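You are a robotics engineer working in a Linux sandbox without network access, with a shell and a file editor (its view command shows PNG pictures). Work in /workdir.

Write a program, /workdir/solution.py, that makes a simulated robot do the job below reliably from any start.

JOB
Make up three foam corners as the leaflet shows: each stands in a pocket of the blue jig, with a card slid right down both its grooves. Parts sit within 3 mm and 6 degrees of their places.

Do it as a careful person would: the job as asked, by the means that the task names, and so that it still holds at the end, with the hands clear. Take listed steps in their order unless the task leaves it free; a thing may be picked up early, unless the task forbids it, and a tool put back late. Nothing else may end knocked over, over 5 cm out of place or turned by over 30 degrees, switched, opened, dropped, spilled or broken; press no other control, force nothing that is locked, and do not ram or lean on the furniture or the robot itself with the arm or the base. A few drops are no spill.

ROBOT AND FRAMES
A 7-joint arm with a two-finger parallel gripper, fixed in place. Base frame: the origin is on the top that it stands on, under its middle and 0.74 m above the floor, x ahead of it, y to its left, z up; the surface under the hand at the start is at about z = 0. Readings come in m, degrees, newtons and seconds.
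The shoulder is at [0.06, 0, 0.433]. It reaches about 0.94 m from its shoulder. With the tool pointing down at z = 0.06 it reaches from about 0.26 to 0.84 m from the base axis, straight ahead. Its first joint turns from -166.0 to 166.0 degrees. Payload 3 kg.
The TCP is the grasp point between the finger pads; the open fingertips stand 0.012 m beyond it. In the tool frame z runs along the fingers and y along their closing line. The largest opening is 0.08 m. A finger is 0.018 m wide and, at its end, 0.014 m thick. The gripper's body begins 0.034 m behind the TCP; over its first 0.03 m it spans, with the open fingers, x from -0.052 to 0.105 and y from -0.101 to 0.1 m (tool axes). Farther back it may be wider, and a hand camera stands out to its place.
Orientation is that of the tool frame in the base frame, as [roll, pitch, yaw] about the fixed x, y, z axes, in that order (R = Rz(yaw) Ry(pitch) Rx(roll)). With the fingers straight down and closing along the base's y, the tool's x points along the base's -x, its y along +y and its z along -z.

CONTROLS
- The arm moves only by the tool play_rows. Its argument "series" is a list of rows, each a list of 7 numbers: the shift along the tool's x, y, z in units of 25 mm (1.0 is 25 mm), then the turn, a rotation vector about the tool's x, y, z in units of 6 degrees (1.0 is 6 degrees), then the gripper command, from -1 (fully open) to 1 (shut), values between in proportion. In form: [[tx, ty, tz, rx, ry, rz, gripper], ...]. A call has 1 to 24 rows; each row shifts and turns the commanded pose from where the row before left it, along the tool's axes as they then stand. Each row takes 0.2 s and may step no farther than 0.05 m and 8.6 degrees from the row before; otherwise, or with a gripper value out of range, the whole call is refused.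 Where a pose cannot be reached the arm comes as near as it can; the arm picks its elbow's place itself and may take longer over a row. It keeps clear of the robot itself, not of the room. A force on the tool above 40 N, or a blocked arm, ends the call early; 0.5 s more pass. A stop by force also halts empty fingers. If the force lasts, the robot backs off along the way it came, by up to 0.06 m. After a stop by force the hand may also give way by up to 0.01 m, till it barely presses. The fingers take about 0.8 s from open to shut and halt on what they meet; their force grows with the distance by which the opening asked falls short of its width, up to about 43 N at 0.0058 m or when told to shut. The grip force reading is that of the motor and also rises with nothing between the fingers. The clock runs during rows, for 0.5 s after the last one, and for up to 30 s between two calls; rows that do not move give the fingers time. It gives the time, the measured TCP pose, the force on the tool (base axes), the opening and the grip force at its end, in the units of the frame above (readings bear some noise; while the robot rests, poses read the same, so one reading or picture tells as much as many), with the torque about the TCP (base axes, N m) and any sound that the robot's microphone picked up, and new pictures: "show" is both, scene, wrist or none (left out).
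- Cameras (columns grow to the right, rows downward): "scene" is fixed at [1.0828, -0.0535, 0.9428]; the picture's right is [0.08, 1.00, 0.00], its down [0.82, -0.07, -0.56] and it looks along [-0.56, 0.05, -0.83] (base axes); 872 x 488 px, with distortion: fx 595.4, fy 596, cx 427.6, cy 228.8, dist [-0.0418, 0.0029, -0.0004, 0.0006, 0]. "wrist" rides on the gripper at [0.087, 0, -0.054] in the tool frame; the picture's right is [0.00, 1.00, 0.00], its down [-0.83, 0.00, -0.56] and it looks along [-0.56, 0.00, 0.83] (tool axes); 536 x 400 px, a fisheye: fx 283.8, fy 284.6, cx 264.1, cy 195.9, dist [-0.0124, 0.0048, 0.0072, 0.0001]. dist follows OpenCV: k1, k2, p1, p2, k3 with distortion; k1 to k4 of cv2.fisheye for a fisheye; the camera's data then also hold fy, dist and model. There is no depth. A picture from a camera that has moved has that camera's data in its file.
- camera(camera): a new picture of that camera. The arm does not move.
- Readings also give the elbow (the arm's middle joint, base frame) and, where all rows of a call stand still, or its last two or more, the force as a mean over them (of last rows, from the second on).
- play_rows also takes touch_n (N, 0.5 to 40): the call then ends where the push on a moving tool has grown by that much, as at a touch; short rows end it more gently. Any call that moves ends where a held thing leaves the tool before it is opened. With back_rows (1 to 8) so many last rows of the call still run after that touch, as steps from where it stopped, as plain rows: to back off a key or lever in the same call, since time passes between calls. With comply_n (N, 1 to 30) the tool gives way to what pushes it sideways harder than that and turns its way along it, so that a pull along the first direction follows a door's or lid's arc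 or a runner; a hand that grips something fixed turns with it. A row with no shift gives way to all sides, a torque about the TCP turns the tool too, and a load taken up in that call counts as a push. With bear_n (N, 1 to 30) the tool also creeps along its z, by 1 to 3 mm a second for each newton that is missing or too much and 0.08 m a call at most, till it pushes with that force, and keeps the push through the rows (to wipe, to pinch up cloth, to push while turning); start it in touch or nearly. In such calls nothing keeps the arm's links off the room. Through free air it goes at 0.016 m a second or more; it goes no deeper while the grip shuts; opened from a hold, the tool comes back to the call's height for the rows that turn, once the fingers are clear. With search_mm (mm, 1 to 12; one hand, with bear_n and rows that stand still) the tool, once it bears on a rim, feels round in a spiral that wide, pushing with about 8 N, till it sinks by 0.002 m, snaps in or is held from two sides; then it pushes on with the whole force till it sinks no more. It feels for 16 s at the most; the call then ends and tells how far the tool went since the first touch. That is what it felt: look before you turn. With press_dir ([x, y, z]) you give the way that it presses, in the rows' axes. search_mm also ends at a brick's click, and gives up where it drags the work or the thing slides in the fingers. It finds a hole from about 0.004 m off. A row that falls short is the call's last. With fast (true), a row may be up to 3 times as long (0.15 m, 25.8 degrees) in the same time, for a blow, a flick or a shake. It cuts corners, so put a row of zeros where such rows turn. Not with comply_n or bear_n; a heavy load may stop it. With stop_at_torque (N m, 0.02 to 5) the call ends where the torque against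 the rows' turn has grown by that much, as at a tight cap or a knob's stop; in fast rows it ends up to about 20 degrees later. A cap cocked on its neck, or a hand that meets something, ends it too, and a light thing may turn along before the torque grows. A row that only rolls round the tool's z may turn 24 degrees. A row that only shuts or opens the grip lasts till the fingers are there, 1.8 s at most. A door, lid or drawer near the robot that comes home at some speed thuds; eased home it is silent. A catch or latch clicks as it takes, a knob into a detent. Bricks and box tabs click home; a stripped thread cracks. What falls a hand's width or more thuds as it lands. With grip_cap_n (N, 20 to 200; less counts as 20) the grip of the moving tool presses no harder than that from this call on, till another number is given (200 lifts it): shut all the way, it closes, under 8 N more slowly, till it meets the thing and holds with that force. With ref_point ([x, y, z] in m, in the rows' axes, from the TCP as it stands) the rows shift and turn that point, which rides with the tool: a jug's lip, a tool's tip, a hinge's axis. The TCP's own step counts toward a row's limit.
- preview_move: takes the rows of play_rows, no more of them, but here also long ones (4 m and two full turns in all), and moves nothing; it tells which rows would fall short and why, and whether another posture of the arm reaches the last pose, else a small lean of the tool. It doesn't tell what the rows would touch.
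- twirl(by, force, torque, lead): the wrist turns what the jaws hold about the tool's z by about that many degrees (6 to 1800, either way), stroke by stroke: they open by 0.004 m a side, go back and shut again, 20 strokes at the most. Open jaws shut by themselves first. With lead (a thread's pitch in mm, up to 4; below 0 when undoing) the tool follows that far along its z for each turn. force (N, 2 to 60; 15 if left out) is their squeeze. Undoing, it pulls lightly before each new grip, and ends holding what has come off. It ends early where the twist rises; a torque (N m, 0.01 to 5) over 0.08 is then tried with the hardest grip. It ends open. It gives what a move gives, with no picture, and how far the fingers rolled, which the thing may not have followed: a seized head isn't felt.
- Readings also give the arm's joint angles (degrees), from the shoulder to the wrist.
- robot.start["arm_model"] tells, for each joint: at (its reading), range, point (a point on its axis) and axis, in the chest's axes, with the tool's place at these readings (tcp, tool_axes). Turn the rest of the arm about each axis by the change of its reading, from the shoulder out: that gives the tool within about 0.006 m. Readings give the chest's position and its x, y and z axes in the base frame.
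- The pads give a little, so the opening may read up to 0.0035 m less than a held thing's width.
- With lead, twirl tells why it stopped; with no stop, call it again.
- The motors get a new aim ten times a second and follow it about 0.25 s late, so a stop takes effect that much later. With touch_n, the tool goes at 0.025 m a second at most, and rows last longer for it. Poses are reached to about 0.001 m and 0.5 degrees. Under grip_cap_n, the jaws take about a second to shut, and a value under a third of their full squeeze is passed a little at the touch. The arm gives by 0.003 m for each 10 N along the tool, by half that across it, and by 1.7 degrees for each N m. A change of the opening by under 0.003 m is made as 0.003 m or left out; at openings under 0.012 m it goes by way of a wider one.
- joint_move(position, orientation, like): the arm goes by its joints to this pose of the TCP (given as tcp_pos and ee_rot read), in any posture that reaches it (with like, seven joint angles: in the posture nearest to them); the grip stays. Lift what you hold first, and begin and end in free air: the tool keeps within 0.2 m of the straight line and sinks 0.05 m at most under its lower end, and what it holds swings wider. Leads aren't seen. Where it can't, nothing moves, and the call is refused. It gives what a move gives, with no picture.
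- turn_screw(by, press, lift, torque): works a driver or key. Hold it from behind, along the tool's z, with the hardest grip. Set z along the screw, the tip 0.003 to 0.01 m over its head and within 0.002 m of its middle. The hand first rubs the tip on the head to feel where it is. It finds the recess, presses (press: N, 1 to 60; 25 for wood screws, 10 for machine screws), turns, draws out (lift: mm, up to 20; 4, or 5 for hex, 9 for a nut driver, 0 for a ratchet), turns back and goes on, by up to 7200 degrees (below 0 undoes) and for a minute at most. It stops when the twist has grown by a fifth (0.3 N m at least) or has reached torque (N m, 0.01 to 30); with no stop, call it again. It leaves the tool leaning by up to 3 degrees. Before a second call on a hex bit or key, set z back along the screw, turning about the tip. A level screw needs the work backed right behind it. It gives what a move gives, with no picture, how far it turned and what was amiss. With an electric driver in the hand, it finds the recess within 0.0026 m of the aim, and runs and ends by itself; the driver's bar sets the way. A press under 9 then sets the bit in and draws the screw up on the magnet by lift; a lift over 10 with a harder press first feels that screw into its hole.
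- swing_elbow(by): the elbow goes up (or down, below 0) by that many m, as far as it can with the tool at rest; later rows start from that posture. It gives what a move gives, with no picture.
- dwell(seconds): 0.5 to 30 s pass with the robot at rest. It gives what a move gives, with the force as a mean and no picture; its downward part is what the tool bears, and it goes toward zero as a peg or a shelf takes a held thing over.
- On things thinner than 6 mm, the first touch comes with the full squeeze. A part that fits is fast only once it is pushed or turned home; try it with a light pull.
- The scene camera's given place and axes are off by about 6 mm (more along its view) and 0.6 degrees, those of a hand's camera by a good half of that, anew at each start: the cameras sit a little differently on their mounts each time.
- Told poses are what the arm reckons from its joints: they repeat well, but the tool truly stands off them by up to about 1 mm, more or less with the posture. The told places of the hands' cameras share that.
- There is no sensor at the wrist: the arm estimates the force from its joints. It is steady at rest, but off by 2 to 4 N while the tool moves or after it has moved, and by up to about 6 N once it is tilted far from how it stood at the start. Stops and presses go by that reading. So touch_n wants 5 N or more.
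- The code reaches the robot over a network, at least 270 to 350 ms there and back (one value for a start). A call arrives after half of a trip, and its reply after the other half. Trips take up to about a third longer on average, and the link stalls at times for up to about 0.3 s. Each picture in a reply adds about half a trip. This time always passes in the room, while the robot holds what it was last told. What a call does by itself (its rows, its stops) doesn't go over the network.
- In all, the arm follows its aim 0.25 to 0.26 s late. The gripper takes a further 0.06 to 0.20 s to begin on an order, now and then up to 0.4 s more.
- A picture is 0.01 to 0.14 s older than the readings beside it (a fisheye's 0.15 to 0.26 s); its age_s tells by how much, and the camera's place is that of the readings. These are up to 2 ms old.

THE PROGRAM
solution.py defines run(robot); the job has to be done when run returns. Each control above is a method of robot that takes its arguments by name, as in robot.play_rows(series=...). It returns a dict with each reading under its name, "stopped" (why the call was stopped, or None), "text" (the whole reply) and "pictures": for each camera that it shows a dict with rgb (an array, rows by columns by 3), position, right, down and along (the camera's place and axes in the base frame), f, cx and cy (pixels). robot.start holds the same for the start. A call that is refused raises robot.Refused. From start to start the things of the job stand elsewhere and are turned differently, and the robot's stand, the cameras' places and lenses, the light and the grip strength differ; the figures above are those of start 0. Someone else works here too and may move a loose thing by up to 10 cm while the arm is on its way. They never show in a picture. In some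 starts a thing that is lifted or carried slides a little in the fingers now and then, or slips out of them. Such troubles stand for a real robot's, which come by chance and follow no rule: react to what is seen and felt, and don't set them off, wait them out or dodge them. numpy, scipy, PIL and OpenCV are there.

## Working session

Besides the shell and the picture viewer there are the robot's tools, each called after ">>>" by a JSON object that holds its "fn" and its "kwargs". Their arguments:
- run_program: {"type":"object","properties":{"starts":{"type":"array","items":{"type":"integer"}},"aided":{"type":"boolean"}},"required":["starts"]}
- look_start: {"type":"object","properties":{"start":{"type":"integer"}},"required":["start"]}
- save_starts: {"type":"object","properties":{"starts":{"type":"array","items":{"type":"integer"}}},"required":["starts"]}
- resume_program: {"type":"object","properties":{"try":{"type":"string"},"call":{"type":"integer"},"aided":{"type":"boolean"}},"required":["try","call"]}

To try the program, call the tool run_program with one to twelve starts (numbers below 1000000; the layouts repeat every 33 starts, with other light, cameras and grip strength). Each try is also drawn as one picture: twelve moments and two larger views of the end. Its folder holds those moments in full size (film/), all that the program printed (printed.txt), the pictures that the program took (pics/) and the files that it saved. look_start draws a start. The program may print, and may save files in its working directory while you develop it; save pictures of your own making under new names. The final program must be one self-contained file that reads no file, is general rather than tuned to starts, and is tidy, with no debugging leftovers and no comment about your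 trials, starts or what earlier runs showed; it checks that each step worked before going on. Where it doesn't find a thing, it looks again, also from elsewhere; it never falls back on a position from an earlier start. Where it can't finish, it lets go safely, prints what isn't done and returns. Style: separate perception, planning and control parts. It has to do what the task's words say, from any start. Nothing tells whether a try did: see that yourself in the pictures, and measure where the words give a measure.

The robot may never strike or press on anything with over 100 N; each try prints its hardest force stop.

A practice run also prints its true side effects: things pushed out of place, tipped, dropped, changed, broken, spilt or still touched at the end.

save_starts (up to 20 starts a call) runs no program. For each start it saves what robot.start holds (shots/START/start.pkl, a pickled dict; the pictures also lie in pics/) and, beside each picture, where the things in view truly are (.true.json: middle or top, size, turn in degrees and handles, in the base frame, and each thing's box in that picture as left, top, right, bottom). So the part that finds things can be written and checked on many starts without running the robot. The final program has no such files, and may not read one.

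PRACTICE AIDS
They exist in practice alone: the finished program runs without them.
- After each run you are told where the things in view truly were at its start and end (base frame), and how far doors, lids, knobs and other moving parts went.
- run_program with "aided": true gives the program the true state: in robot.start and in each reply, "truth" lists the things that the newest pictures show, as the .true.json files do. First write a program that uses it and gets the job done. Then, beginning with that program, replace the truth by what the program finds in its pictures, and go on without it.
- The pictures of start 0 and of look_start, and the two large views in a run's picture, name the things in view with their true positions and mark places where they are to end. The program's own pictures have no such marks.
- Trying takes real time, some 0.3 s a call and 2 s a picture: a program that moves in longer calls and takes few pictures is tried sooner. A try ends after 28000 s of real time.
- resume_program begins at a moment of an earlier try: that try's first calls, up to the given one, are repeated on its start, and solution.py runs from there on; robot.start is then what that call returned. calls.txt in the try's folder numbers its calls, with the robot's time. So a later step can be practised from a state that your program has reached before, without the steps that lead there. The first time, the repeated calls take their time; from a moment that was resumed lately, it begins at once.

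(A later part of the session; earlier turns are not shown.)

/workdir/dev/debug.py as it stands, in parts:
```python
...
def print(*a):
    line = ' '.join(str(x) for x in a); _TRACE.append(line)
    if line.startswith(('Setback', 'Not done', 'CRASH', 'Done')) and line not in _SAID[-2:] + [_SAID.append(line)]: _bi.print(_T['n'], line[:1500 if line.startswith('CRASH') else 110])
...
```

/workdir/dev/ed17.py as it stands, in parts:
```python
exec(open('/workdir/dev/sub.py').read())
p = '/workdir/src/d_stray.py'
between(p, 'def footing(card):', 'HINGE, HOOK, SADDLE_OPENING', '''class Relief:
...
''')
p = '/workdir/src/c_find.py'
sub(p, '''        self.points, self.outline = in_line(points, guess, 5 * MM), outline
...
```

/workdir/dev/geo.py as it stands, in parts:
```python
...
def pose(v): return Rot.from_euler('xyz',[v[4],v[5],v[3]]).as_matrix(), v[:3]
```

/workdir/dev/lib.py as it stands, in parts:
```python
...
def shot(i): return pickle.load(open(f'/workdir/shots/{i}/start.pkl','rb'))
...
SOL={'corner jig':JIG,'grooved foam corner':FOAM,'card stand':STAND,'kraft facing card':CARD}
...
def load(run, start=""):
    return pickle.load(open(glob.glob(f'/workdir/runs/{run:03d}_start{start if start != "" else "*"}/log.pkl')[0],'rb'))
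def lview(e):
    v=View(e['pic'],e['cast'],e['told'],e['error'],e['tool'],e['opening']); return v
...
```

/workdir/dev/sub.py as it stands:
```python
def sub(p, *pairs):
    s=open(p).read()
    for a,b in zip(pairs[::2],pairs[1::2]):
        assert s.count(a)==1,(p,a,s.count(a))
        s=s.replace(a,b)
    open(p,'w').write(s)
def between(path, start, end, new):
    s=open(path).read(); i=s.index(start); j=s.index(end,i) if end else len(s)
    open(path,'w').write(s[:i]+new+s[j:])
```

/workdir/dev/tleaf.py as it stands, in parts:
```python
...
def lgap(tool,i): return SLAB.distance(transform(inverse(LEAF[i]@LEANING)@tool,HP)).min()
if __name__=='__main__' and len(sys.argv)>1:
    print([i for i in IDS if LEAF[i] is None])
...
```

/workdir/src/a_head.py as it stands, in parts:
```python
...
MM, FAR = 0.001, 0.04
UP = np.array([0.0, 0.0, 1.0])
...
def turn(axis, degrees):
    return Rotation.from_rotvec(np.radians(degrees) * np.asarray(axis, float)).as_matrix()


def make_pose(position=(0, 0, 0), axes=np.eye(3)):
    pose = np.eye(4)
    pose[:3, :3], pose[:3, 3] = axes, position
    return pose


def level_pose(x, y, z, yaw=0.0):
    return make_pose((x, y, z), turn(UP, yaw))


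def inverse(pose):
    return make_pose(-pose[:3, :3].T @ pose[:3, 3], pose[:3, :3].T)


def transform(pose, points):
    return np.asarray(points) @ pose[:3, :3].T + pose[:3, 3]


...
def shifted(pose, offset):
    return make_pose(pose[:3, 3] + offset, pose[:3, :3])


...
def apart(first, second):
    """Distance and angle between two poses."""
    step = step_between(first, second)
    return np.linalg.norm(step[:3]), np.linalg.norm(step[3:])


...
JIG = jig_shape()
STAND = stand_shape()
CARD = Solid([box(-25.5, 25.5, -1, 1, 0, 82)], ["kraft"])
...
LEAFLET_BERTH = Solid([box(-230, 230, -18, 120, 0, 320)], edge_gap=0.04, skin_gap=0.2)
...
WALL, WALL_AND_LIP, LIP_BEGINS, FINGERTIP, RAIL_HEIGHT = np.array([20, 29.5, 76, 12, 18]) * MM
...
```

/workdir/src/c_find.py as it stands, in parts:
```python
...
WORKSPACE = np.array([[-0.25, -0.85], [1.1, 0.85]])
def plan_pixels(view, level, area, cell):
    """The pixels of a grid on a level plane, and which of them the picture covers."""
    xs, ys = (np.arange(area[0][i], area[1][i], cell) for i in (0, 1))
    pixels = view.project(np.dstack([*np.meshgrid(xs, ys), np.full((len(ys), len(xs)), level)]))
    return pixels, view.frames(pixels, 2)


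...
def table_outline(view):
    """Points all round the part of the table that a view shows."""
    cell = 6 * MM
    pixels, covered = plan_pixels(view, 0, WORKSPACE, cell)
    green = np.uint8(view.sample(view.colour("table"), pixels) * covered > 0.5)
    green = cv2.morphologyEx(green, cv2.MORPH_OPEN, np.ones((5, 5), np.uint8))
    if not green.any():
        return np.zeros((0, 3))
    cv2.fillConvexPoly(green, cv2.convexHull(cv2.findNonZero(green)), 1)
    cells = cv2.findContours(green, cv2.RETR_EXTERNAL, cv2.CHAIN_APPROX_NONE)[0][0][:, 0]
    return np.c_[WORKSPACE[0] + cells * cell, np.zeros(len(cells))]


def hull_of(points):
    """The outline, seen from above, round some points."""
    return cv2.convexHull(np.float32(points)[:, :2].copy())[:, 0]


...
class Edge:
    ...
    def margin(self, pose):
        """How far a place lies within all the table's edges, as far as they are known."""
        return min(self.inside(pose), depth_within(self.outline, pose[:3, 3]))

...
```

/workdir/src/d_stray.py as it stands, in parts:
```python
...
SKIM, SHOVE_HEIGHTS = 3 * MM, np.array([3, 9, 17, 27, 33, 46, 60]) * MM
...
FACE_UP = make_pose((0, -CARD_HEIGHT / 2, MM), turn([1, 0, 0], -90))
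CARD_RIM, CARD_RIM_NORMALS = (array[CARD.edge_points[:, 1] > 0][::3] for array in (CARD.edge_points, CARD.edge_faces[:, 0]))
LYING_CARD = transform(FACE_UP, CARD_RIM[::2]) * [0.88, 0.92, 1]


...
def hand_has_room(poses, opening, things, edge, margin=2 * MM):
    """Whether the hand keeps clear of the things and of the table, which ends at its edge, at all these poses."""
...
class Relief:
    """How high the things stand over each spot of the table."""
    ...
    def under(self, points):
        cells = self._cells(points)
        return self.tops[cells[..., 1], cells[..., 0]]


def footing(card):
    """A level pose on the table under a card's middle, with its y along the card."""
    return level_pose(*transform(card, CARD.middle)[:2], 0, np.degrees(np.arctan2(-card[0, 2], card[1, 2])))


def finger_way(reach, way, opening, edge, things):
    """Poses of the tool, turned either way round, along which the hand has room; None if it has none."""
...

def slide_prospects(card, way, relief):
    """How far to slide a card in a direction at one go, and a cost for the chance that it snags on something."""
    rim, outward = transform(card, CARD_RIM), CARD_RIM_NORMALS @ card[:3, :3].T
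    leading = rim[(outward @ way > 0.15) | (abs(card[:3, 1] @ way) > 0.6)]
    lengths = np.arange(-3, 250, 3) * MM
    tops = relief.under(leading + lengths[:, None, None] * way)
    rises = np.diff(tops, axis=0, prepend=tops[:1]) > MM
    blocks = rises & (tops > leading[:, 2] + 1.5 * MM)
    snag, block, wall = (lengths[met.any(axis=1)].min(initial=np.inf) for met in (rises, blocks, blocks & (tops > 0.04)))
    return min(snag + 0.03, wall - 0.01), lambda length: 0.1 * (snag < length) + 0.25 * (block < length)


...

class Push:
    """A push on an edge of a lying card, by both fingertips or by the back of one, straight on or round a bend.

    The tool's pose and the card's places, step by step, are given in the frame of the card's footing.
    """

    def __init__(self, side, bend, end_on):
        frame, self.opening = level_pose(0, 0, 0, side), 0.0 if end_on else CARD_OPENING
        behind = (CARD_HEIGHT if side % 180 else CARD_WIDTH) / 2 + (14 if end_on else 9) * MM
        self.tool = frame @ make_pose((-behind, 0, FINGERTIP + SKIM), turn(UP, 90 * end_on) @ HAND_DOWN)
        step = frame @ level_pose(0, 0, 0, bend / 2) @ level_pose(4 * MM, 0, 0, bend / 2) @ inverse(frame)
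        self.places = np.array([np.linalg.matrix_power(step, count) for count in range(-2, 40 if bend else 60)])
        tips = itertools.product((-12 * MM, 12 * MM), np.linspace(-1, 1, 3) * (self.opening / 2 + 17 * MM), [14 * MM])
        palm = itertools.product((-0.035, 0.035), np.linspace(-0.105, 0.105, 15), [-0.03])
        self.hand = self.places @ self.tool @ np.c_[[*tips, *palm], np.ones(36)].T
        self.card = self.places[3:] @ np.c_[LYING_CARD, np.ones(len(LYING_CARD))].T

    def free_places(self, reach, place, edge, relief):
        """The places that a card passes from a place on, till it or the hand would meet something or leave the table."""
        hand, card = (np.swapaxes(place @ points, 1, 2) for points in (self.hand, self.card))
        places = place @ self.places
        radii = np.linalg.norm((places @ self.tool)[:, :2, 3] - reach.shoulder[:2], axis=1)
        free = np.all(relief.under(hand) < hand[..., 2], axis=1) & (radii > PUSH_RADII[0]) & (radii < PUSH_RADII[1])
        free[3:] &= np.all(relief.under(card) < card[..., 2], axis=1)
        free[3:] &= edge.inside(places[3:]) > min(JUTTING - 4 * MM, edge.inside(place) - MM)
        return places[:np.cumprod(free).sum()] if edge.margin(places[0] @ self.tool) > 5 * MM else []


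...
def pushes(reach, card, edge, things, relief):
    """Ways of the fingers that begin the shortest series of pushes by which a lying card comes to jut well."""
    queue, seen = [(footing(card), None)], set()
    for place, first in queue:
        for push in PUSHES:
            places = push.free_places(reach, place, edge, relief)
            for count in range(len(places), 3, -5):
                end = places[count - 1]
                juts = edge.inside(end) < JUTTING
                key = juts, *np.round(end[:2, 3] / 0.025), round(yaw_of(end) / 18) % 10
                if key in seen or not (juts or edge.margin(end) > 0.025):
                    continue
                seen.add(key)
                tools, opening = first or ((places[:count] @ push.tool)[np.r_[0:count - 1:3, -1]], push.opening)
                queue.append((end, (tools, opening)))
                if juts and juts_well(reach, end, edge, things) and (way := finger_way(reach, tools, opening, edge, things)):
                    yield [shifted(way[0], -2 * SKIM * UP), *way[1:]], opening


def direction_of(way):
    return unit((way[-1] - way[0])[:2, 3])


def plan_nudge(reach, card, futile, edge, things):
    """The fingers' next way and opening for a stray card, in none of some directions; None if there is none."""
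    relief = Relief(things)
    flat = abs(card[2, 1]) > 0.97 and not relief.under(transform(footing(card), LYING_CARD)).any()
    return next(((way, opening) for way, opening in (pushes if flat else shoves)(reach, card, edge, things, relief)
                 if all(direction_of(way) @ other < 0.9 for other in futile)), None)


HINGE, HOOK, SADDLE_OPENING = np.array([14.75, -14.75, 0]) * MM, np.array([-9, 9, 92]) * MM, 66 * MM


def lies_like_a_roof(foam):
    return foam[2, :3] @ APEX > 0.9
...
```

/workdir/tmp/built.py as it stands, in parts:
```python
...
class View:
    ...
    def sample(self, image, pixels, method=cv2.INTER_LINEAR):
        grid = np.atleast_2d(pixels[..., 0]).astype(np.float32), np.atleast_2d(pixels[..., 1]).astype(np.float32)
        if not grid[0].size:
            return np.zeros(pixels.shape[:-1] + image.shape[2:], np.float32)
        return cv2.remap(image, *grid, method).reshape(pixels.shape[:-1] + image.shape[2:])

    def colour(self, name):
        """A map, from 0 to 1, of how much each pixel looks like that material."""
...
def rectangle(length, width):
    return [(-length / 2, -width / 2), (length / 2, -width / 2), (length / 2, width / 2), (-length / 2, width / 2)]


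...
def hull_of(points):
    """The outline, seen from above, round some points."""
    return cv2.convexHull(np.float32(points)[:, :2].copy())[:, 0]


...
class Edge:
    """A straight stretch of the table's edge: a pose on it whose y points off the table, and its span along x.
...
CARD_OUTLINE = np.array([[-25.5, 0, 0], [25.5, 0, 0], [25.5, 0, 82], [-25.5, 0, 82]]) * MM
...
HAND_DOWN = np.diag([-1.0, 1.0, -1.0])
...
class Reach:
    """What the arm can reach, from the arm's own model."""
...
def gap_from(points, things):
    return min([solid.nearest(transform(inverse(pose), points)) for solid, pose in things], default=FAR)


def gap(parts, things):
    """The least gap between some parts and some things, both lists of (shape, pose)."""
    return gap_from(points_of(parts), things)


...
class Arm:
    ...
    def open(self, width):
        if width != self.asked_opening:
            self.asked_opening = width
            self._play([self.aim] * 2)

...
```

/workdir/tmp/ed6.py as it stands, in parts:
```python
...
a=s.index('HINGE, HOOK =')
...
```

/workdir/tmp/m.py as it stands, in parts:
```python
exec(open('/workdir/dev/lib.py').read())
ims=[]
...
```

```bash
cd /workdir; python3 - <<'EOF'
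exec(open('/workdir/dev/sub.py').read())
sub('/workdir/src/d_stray.py', '''CARD_RIM, CARD_RIM_NORMALS = (array[CARD.edge_points[:, 1] > 0][::3] for array in (CARD.edge_points, CARD.edge_faces[:, 0]))
LYING_CARD = transform(FACE_UP, CARD_RIM[::2]) * [0.88, 0.92, 1]
''', '''CARD_RIM = np.linspace(CARD_OUTLINE, np.roll(CARD_OUTLINE, -1, axis=0), 8).reshape(-1, 3)
CARD_RIM_NORMALS = np.tile([-UP, [1, 0, 0], UP, [-1, 0, 0]], (8, 1))
LYING_CARD = transform(FACE_UP, CARD_RIM) * [0.88, 0.92, 1]
''')
EOF
cat > dev/tnudge.py <<'EOF'
exec(open('/workdir/dev/lib.py').read())
import time
def cases(runs):
    for run, st in runs:
        R = Reach(shot(st)); L = load(run, st); last = []
        for i, e in enumerate(L):
            if 'plan' not in e: continue
            card, futile, ed, things = e['plan']
            c = transform(card, CARD.middle)
            if any(np.linalg.norm(c - l) < 0.02 for l in last): continue
            last.append(c)
            edge = Edge.__new__(Edge); edge.__dict__.update(ed); edge.outline = hull_of(edge.outline)
            yield (run, st, i), R, card, edge, [(SOL[n] if n else LEAFLET_BERTH, p) for n, p in things]
def plot(card, edge, things, way, label):
    c = transform(card, CARD.middle); S = 1.0
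    im = np.full((400, 400, 3), 255, np.uint8)
    px = lambda p: np.int32((np.asarray(p)[..., :2] - c[:2]) * [1e3, -1e3] * S + 200)
    cv2.polylines(im, [px(edge.outline)], True, (0, 200, 0)); cv2.polylines(im, [px(transform(edge.pose, [[edge.span[0], 0, 0], [edge.span[1], 0, 0]]))], False, (0, 100, 0), 2)
    for s, p in things:
        for o, *lv in s.prisms: cv2.polylines(im, [cv2.convexHull(px(transform(p, [[*xy, z] for xy in o for z in lv])))], True, (0, 0, 200) if s is CARD else (120, 120, 120))
    cs = transform(card, CARD_OUTLINE); cv2.polylines(im, [px(cs)], True, (0, 140, 255), 2)
    for q in cs: cv2.putText(im, '%.0f' % (q[2] * 1e3), tuple(px(q).tolist()), 0, .4, (0, 0, 0))
    if way:
        cv2.polylines(im, [px(np.array([w[:3, 3] for w in way[0]]))], False, (255, 0, 0), 2)
        for side in (-1, 1): cv2.polylines(im, [px(transform(way[0][0], [[x * 0.009, side * (way[1] / 2 + y), 0] for x, y in ((-1, 0), (1, 0), (1, .014), (-1, .014))]))], True, (255, 0, 0))
    cv2.putText(im, label, (4, 14), 0, .45, (0, 0, 0)); cv2.rectangle(im, (0, 0), (399, 399), (0, 0, 0)); return im
if __name__ == '__main__':
    ims = []
    for key, R, card, edge, things in cases(eval(sys.argv[1])):
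        t0 = time.time(); n = plan_nudge(R, card, [], edge, things); dt = time.time() - t0
        print(key, (transform(card, CARD.middle) * 1e3).round(), 'n%.0f' % np.degrees(np.arccos(abs(card[2, 1]))), 'cards', sum(s is CARD for s, _ in things), n and ('z%.0f' % (n[0][0][2, 3] * 1e3 - 12), n[1], round(apart(n[0][0], n[0][-1])[0] * 1e3), round(apart(n[0][0], n[0][-1])[1])), '%.1fs' % dt)
        ims.append(plot(card, edge, things, n, '%s %s' % (key, n and 'z%.0f' % (n[0][0][2, 3] * 1e3 - 12))))
    for k in range(0, len(ims), 20):
        part = ims[k:k + 20]; part += [np.zeros_like(ims[0])] * (-len(part) % 5)
        cv2.imwrite('/workdir/tmp/n%d.png' % (k // 20), np.vstack([np.hstack(part[j:j + 5]) for j in range(0, len(part), 5)]))
EOF
python3 dev/tnudge.py "[(48,8),(48,14),(48,20),(48,26)]"
```

```text
(48, 8, 18) [597. 122.   9.] n13 cards 5 ('z-3', 0.0, 130, 0) 1.5s
(48, 8, 24) [573. 158.   1.] n1 cards 5 ('z-3', 0.022, 29, 0) 0.1s
(48, 8, 49) [411.  94.  26.] n3 cards 5 None 3.9s
(48, 8, 55) [429. 108.  24.] n26 cards 5 ('z3', 0.0, 90, 0) 0.8s
(48, 8, 58) [459.  40.   6.] n7 cards 5 None 1.8s
(48, 8, 61) [536. 154.   3.] n1 cards 5 ('z-3', 0.0, 40, 0) 0.2s
(48, 8, 64) [535. 214.   3.] n4 cards 5 ('z-3', 0.022, 224, 0) 0.3s
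(48, 8, 105) [422. 174.  18.] n26 cards 5 ('z21', 0.0, 40, 0) 0.3s
(48, 8, 109) [343.  45.  17.] n26 cards 5 ('z21', 0.0, 40, 0) 0.3s
(48, 8, 131) [353.  63.  16.] n25 cards 6 ('z21', 0.0, 40, 0) 0.5s
(48, 8, 158) [365.  83.  23.] n21 cards 6 ('z27', 0.0, 120, 0) 0.8s
(48, 8, 162) [385. 143.  20.] n19 cards 5 ('z21', 0.0, 50, 0) 0.2s
(48, 8, 166) [305. 295.  19.] n18 cards 5 ('z21', 0.0, 40, 0) 0.2s
(48, 8, 220) [362. 234.  24.] n22 cards 5 ('z27', 0.0, 100, 0) 0.6s
(48, 8, 223) [385. 210.  14.] n19 cards 5 ('z3', 0.0, 60, 0) 0.1s
(48, 8, 226) [401. 201.   5.] n6 cards 5 ('z3', 0.0, 40, 0) 0.1s
(48, 8, 229) [435. 243.   1.] n0 cards 5 None 0.0s
(48, 8, 232) [471. 282.   1.] n2 cards 5 ('z-3', 0.022, 21, 0) 0.0s
(48, 14, 19) [169. 461.   4.] n4 cards 5 ('z-3', 0.022, 64, 0) 2.2s
(48, 14, 33) [ 29. 405.  15.] n19 cards 5 ('z3', 0.0, 60, 0) 0.7s
(48, 14, 36) [  2. 403.   4.] n3 cards 5 ('z-3', 0.0, 70, 0) 0.5s
(48, 14, 42) [ 17. 466.   2.] n1 cards 5 ('z-3', 0.022, 44, 0) 0.1s
(48, 14, 45) [ 33. 533.   1.] n2 cards 5 ('z-3', 0.022, 21, 0) 0.0s
(48, 14, 79) [171. 416.  19.] n25 cards 5 ('z33', 0.0, 80, 0) 0.4s
(48, 14, 85) [176. 437.  14.] n18 cards 5 ('z9', 0.0, 70, 0) 0.4s
(48, 20, 18) [246. 310.  15.] n19 cards 5 None 2.5s
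(48, 20, 25) [240. 341.  22.] n37 cards 5 ('z33', 0.0, 40, 0) 0.8s
(48, 20, 30) [133. 340.  24.] n2 cards 4 None 1.4s
(48, 20, 47) [139. 407.  25.] n2 cards 4 ('z3', 0.0, 90, 0) 0.2s
(48, 20, 51) [ 61. 427.  25.] n2 cards 4 ('z3', 0.0, 90, 0) 0.7s
(48, 20, 54) [ 15. 422.   6.] n6 cards 4 None 0.4s
(48, 20, 59) [225. 393.   7.] n13 cards 4 ('z-3', 0.0, 108, 0) 0.0s
(48, 20, 77) [228. 361.   6.] n13 cards 3 ('z-3', 0.022, 136, 0) 0.0s
(48, 20, 80) [181. 398.  19.] n25 cards 3 ('z3', 0.0, 50, 0) 0.1s
(48, 20, 83) [231. 334.   1.] n0 cards 3 ('z-3', 0.022, 164, 0) 0.0s
(48, 20, 102) [240. 427.   1.] n1 cards 4 ('z-3', 0.022, 30, 17) 0.1s
(48, 20, 105) [254. 465.   1.] n2 cards 4 None 0.0s
(48, 20, 108) [295. 478.   1.] n3 cards 4 None 9.8s
(48, 20, 129) [254. 487.   1.] n4 cards 4 None 0.0s
(48, 20, 135) [282. 460.   2.] n3 cards 4 None 0.0s
(48, 20, 156) [264. 447.   1.] n3 cards 4 ('z-3', 0.022, 43, 24) 0.4s
(48, 20, 242) [ 49. 324.   2.] n4 cards 5 None 0.0s
(48, 20, 249) [ 55. 469.   1.] n1 cards 5 ('z-3', 0.022, 244, 0) 0.1s
(48, 26, 18) [166. 466.   2.] n0 cards 5 ('z-3', 0.022, 44, 0) 1.9s
(48, 26, 21) [127. 496.   1.] n1 cards 5 ('z-3', 0.022, 29, 0) 0.4s
(48, 26, 33) [123. 518.   1.] n1 cards 5 ('z-3', 0.022, 73, 22) 0.0s
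(48, 26, 64) [268. 363.  25.] n19 cards 5 ('z33', 0.0, 90, 0) 1.1s
(48, 26, 70) [265. 421.   9.] n19 cards 5 ('z11', 0.0, 40, 0) 0.2s
(48, 26, 91) [220. 396.  12.] n11 cards 4 ('z9', 0.0, 190, 0) 0.2s
(48, 26, 97) [223. 510.   1.] n1 cards 4 ('z-3', 0.022, 116, 35) 0.0s
(48, 26, 103) [199. 514.   2.] n4 cards 4 ('z-3', 0.022, 120, 36) 0.0s
(48, 26, 109) [176. 517.   2.] n3 cards 4 ('z-3', 0.022, 148, 0) 0.0s
(48, 26, 115) [152. 521.   2.] n2 cards 4 ('z-3', 0.022, 147, 44) 0.0s
(48, 26, 139) [262. 485.   2.] n2 cards 5 ('z-3', 0.022, 60, 0) 0.3s
(48, 26, 148) [250. 504.   2.] n3 cards 5 ('z-3', 0.022, 92, 0) 0.0s
(48, 26, 163) [248. 526.   2.] n3 cards 5 None 0.0s
```

View /workdir/tmp/n0.png

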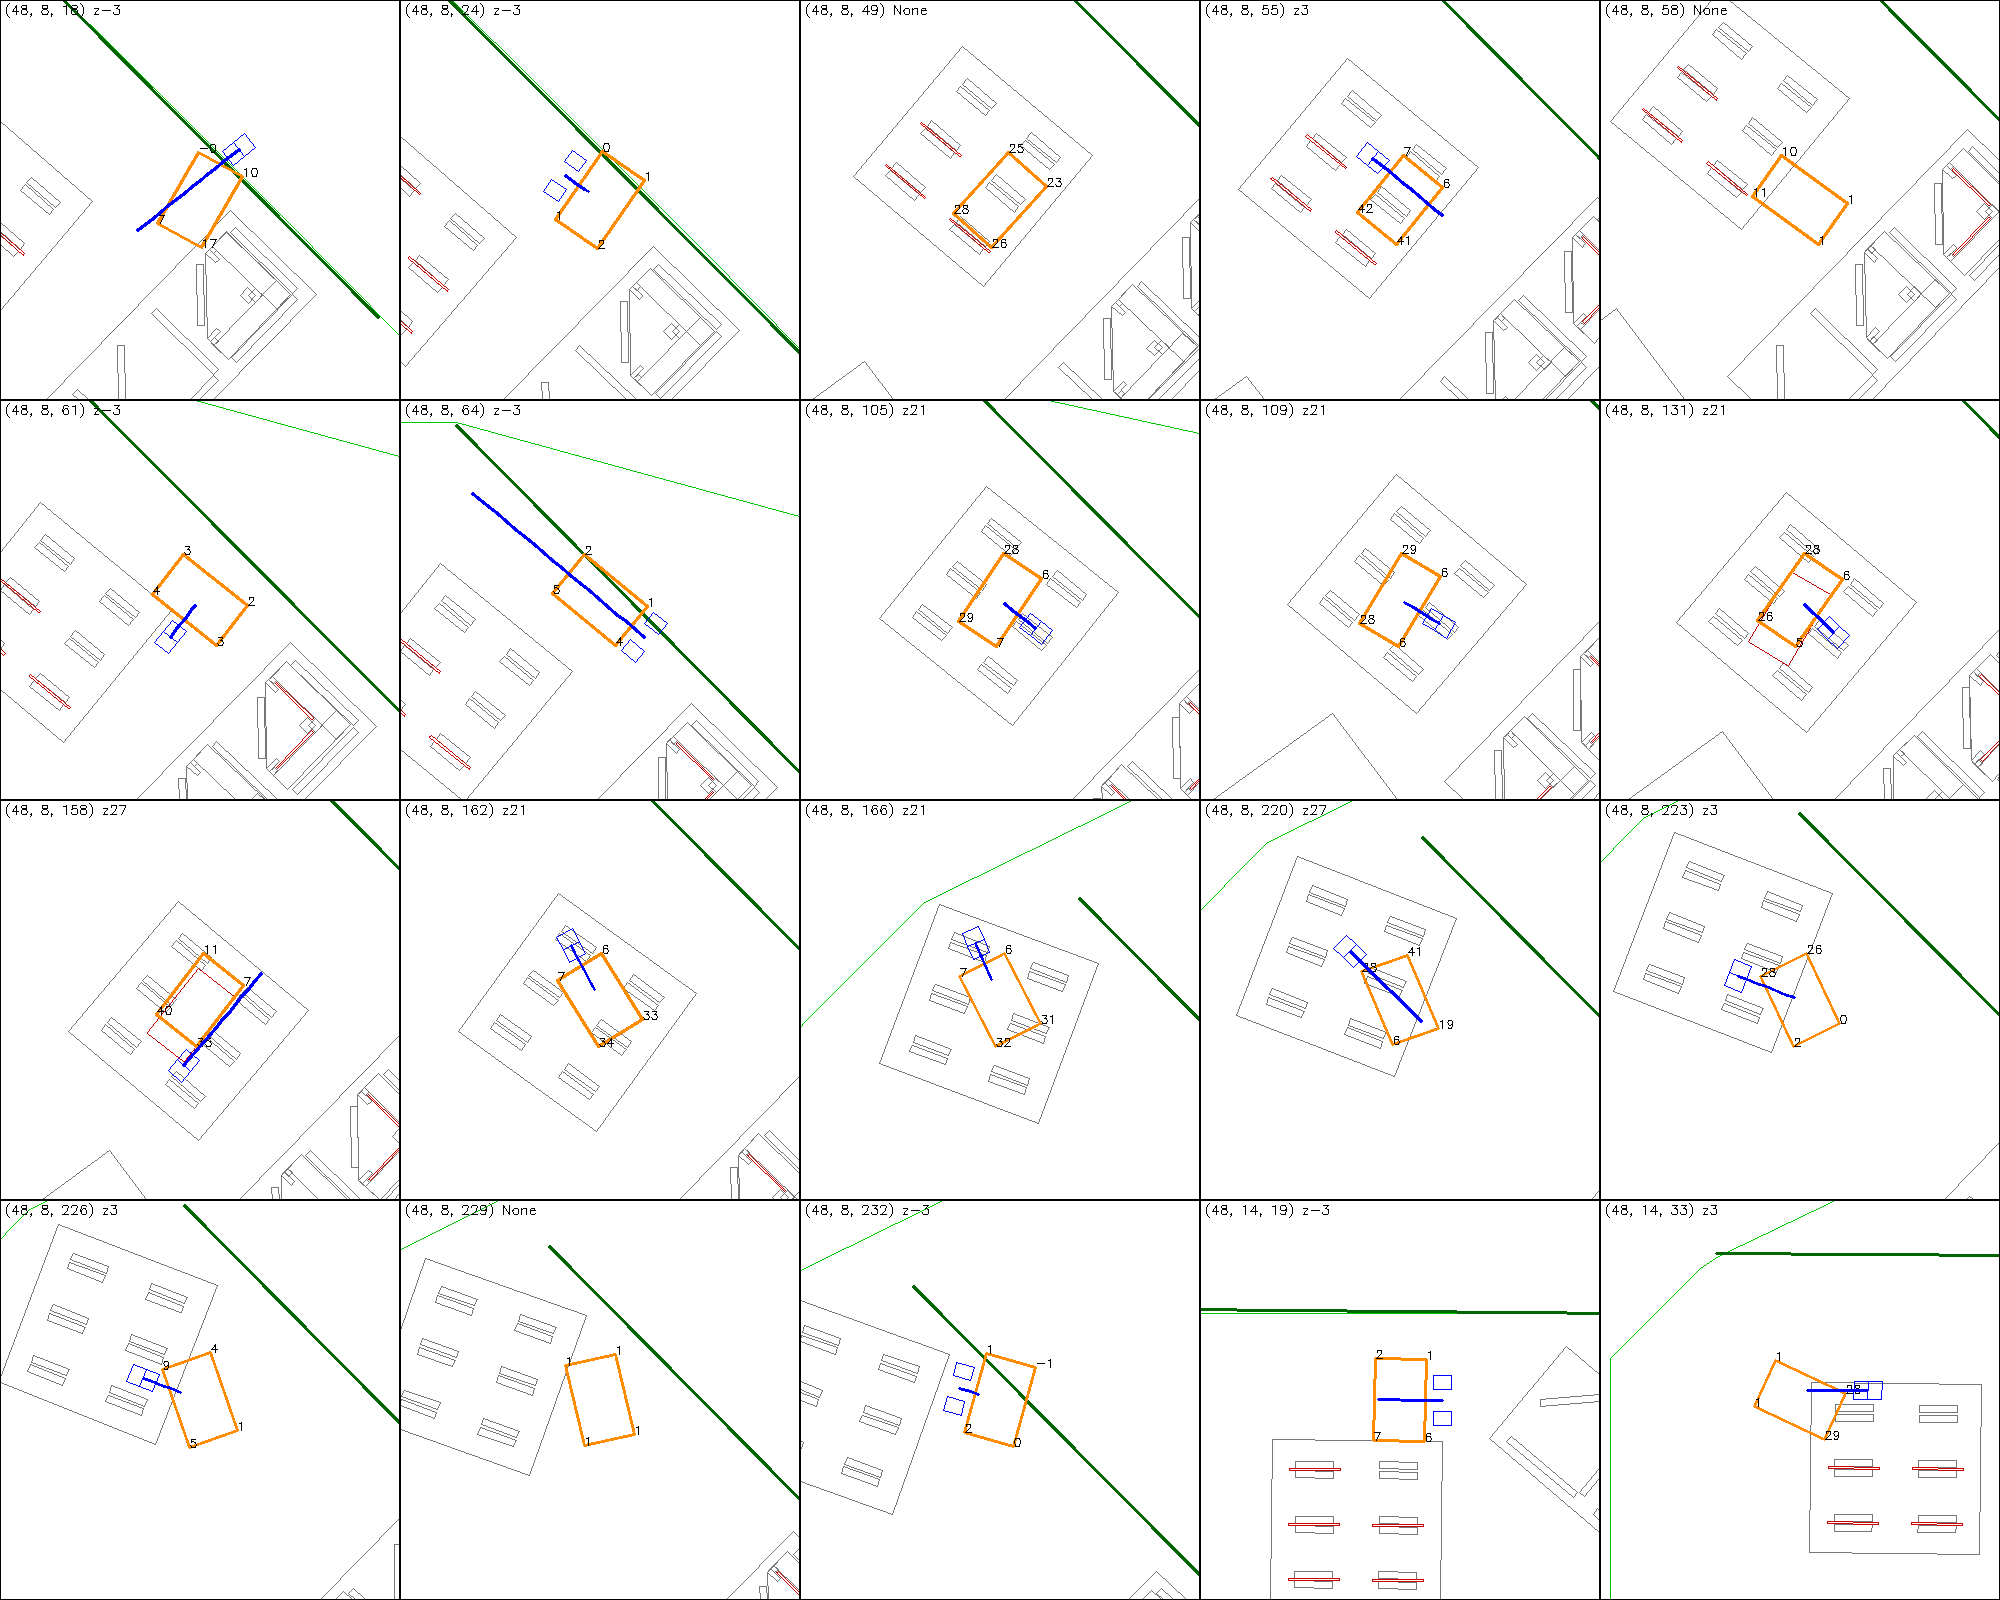

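View /workdir/tmp/n1.png

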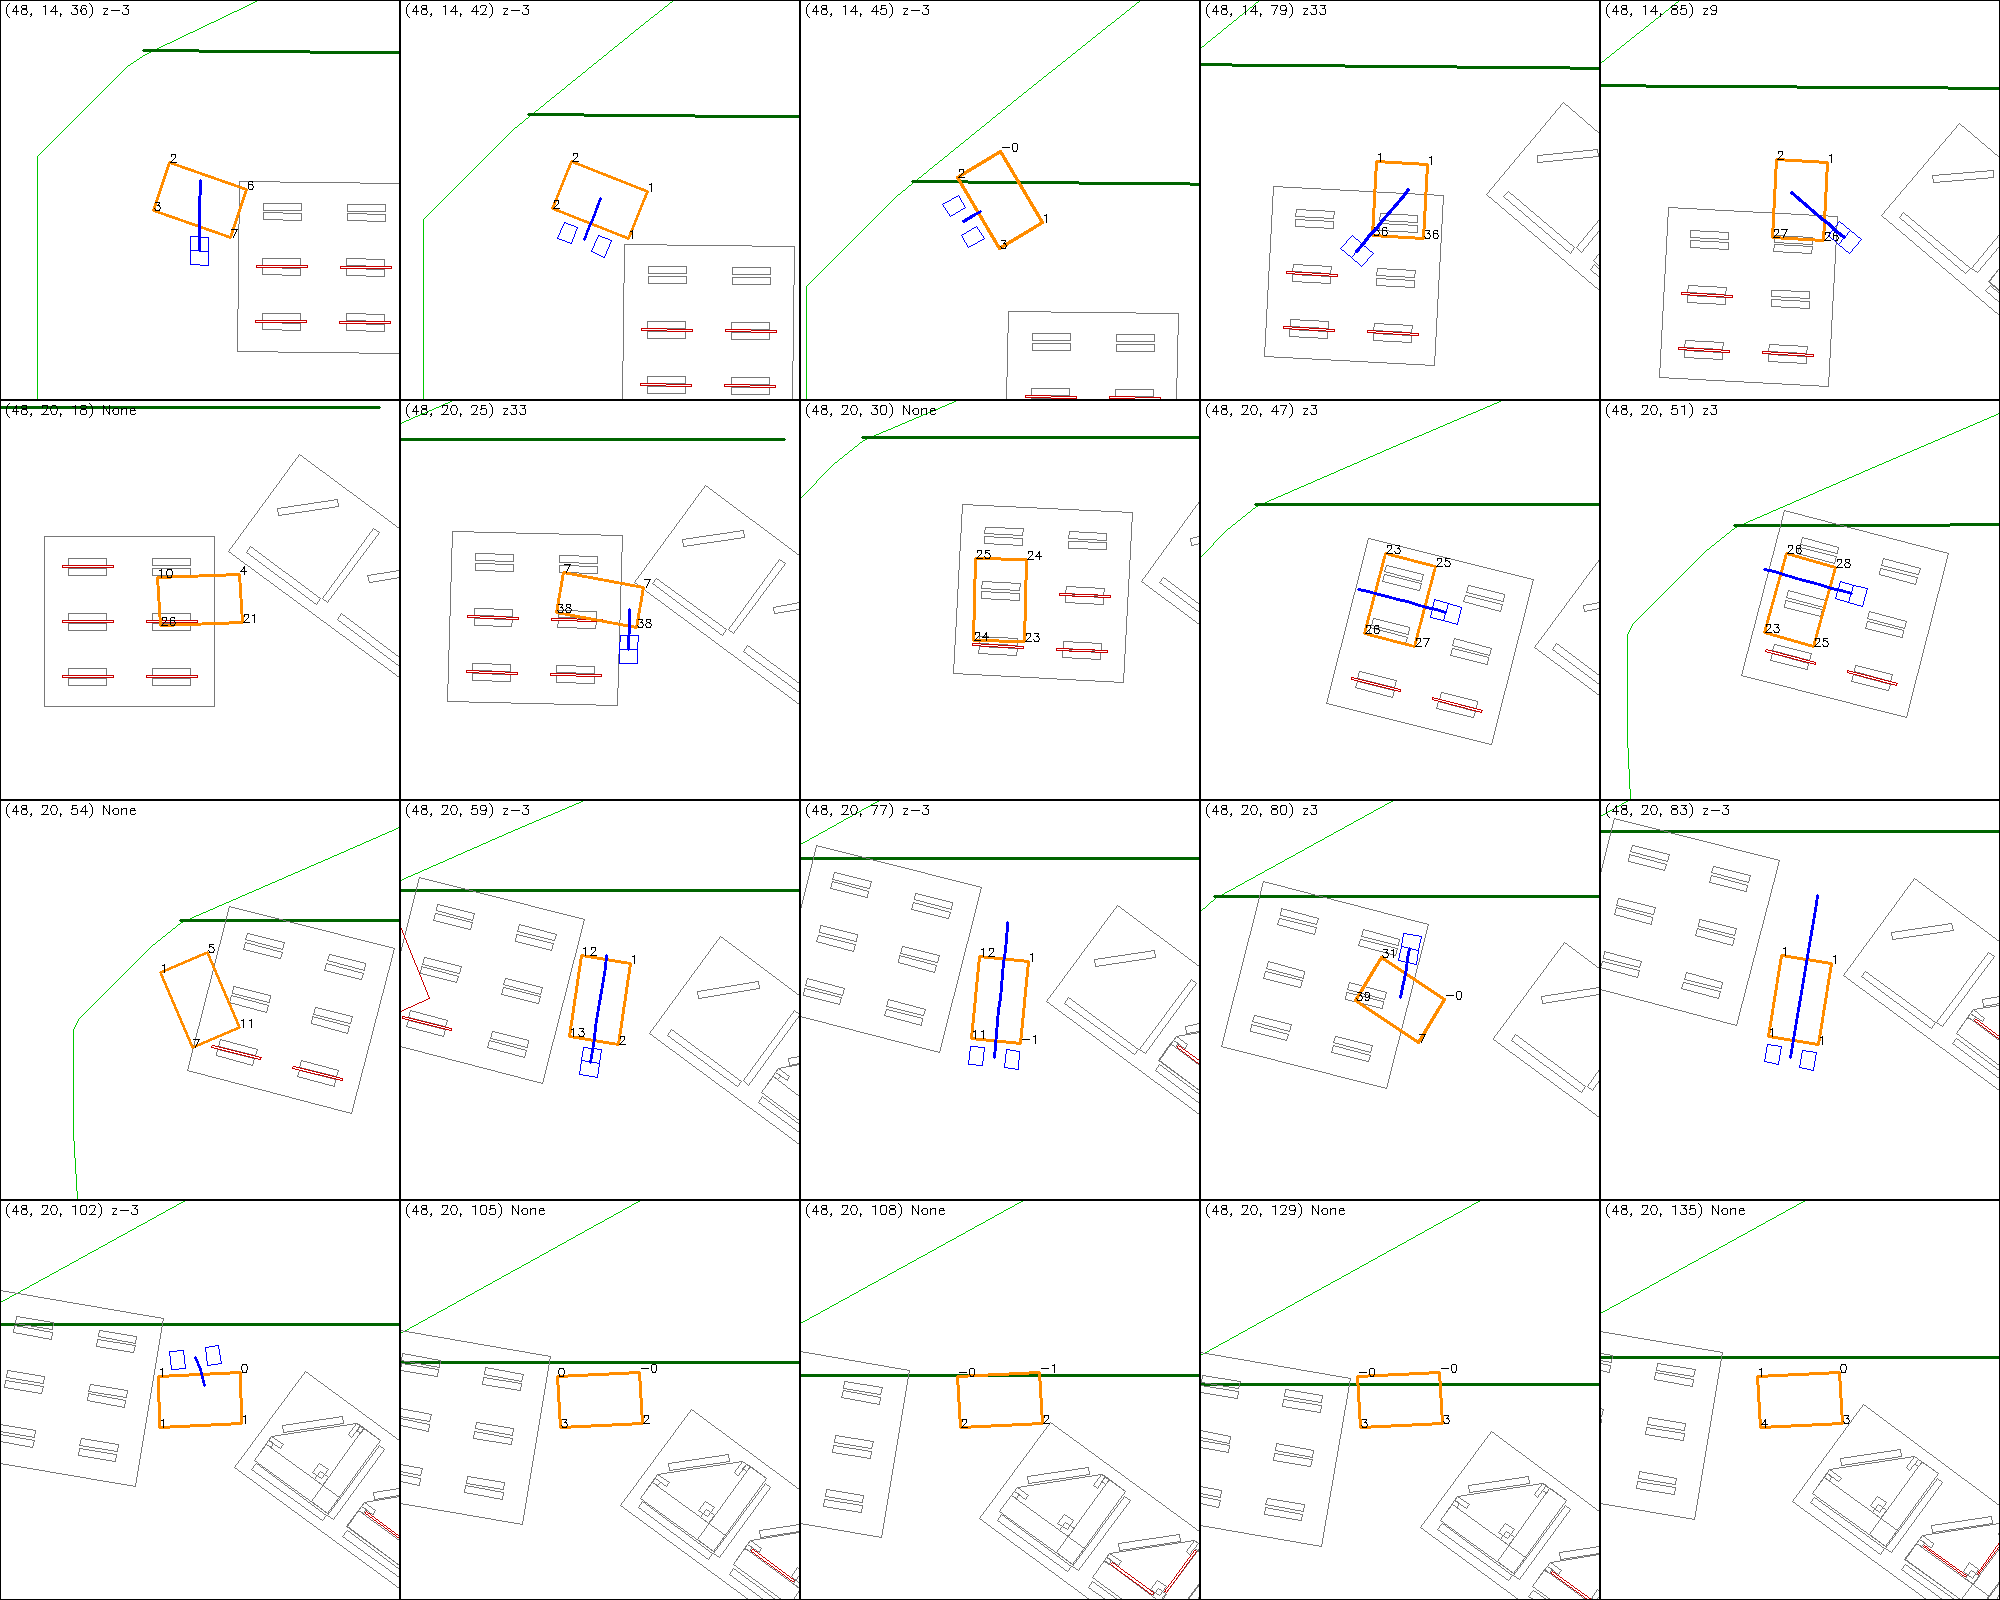

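```bash
cd /workdir; cat > dev/ed18.py <<'EOF'
exec(open('/workdir/dev/sub.py').read())
p = '/workdir/src/d_stray.py'
between(p, 'def slide_prospects(card, way, relief):', 'class Push:', '''def grounded(way, edge):
    """A way that skims a surface, begun so low that the fingertips touch it; beyond the table, begun at its level."""
    return [shifted(way[0], (-2 * SKIM if edge.margin(way[0]) > 0 else MM / 2 - SKIM) * UP), *way[1:]]


def rim_facing(card, way):
    """Points on those of a card's edges that face a level direction; on all, if the card stands steeply across it."""
    return transform(card, CARD_RIM[(CARD_RIM_NORMALS @ card[:3, :3].T @ way > 0.15) | (abs(card[:3, 1] @ way) > 0.6)])


def snags(card, way, relief):
    """How far a card can slide till it comes over a thing, till it runs into one, and till it runs into a tall one."""
    leading, lengths = rim_facing(card, way), np.arange(-3, 250, 3) * MM
    tops = relief.under(leading + lengths[:, None, None] * way)
    rises = np.diff(tops, axis=0, prepend=tops[:1]) > MM
    blocks = rises & (tops > leading[:, 2] + 1.5 * MM)
    return [lengths[met.any(axis=1)].min(initial=np.inf) for met in (rises, blocks, blocks & (tops > 0.04))]


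def shoves(reach, card, edge, things, relief):
    """Ways of the shut fingers that slide a card clear of the things, or a little way where it may snag on one."""
    points, middle = transform(card, CARD.edge_points), transform(card, CARD.middle)
    lines = [np.cross(card[:3, 1], UP) if abs(card[2, 1]) < 0.98 else card[:3, 0]]
    lines += [pose[:3, 0] for solid, pose in things if solid in (JIG, STAND)]
    options = []
    for line, quarter in itertools.product(lines, range(0, 360, 90)):
        frame = level_pose(*middle[:2], 0, np.degrees(np.arctan2(line[1], line[0])) + quarter)
        way = frame[:3, 0]
        needed = next((length for length in np.arange(0.03, 0.25, 0.01)
                       if gap_from(points * [1, 1, 0] + length * way + MM * UP, things) > 8 * MM), None)
        snag, block, wall = snags(card, way, relief)
        if needed is None or wall < 0.03 or edge.margin(shifted(frame, needed * way)) < 0.03:
            continue
        cost, length = needed + 0.1 * (snag < needed) + 0.25 * (block < needed), min(needed, snag + 0.03, wall - 0.01)
        along, across, up = transform(inverse(frame), rim_facing(card, -way)).T
        for height, aside in itertools.product(SHOVE_HEIGHTS, np.arange(-32, 33, 4) * MM):
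            met = (np.abs(across - aside) < 8 * MM) & (up < height + 0.025)
            if met.any():
                start = frame @ level_pose(along[met].min() - 0.022, aside, height + FINGERTIP)
                skims = height < 0.02 and abs(height - SKIM - relief.under(start[:3, 3])) < MM
                if up[met].max() > height + (-SKIM - MM if skims else 4 * MM):
                    options.append((cost + 3 * abs(aside) + height, start, length, skims))
    for (_, start, length, skims), yaw in itertools.product(sorted(options, key=lambda option: option[0]), (90, 0)):
        way = [start @ make_pose((x, 0, 0), turn(UP, yaw) @ HAND_DOWN) for x in np.arange(0, length + 0.015, 0.01)]
        if (hand_has_room([way[0], shifted(way[0], 0.02 * UP)], 0, [(CARD, card)], edge)
                and (way := finger_way(reach, way, 0, edge, things))):
            yield grounded(way, edge) if skims else way, 0.0


''')
sub(p, '''        return places[:np.cumprod(free).sum()] if edge.margin(places[0] @ self.tool) > 5 * MM else []
''', '''        return places[:np.cumprod(free).sum()]
''', '''                    yield [shifted(way[0], -2 * SKIM * UP), *way[1:]], opening
''', '''                    yield grounded(way, edge), opening
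''')
between(p, 'def plan_nudge(', 'HINGE, HOOK, SADDLE_OPENING', '''def plan_nudge(reach, card, futile, edge, things):
    """The fingers' next way and opening for a stray card, in none of some directions; None if there is none."""
    relief, options = Relief(things), []
    if abs(card[2, 1]) > 0.97 and not relief.under(transform(footing(card), LYING_CARD)).any():
        options.append(pushes(reach, card, edge, things, relief))
    if not options or gap([(CARD, card)], things) < 8 * MM:
        options.append(shoves(reach, card, edge, things, relief))
    return next(((way, opening) for way, opening in itertools.chain(*options)
                 if all(direction_of(way) @ other < 0.9 for other in futile)), None)


''')
p = '/workdir/src/c_find.py'
between(p, '''    if not green.any():''', 'def hull_of(points):', '''    count, patches, sizes, _ = cv2.connectedComponentsWithStats(green)
    cells = np.argwhere(patches == 1 + sizes[1:, cv2.CC_STAT_AREA].argmax()) if count > 1 else np.zeros((0, 2))
    return WORKSPACE[0] + cells[:, ::-1] * cell


''')
EOF
python3 dev/ed18.py; grep -n "table_outline" src/*.py; python3 - <<'EOF'
exec(open('/workdir/dev/lib.py').read())
ims=[]
for st,idx in ((14,(34,35,36,40,41,42)),(20,(45,46,47,52,53,54)),(8,(56,57,58,59,60,61))):
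    L=load(48,st)
    for i in idx:
        view=lview(L[i]); cell=6*MM
        pixels, covered = plan_pixels(view, 0, WORKSPACE, cell)
        green = np.uint8(view.sample(view.colour("table"), pixels) * covered > 0.5)
        green = cv2.morphologyEx(green, cv2.MORPH_OPEN, np.ones((5, 5), np.uint8))
        ims.append(np.dstack([green*255,np.uint8(covered)*80,green*255]))
cv2.imwrite('/workdir/tmp/a.png',np.vstack([np.hstack(ims[k:k+6]) for k in (0,6,12)]))
EOF
```

```text
src/c_find.py:148:def table_outline(view):
src/c_find.py:212:                    np.vstack([self.outline, *(table_outline(view)[:, :2] for view in views)]))
src/c_find.py:220:    return Edge(points, guess, table_outline(view)) if len(in_line(points, guess, 2 * MM)) >= 12 else None
src/c_stray.py:30:    if solid is FOAM and len(outline := table_outline(view)):
```

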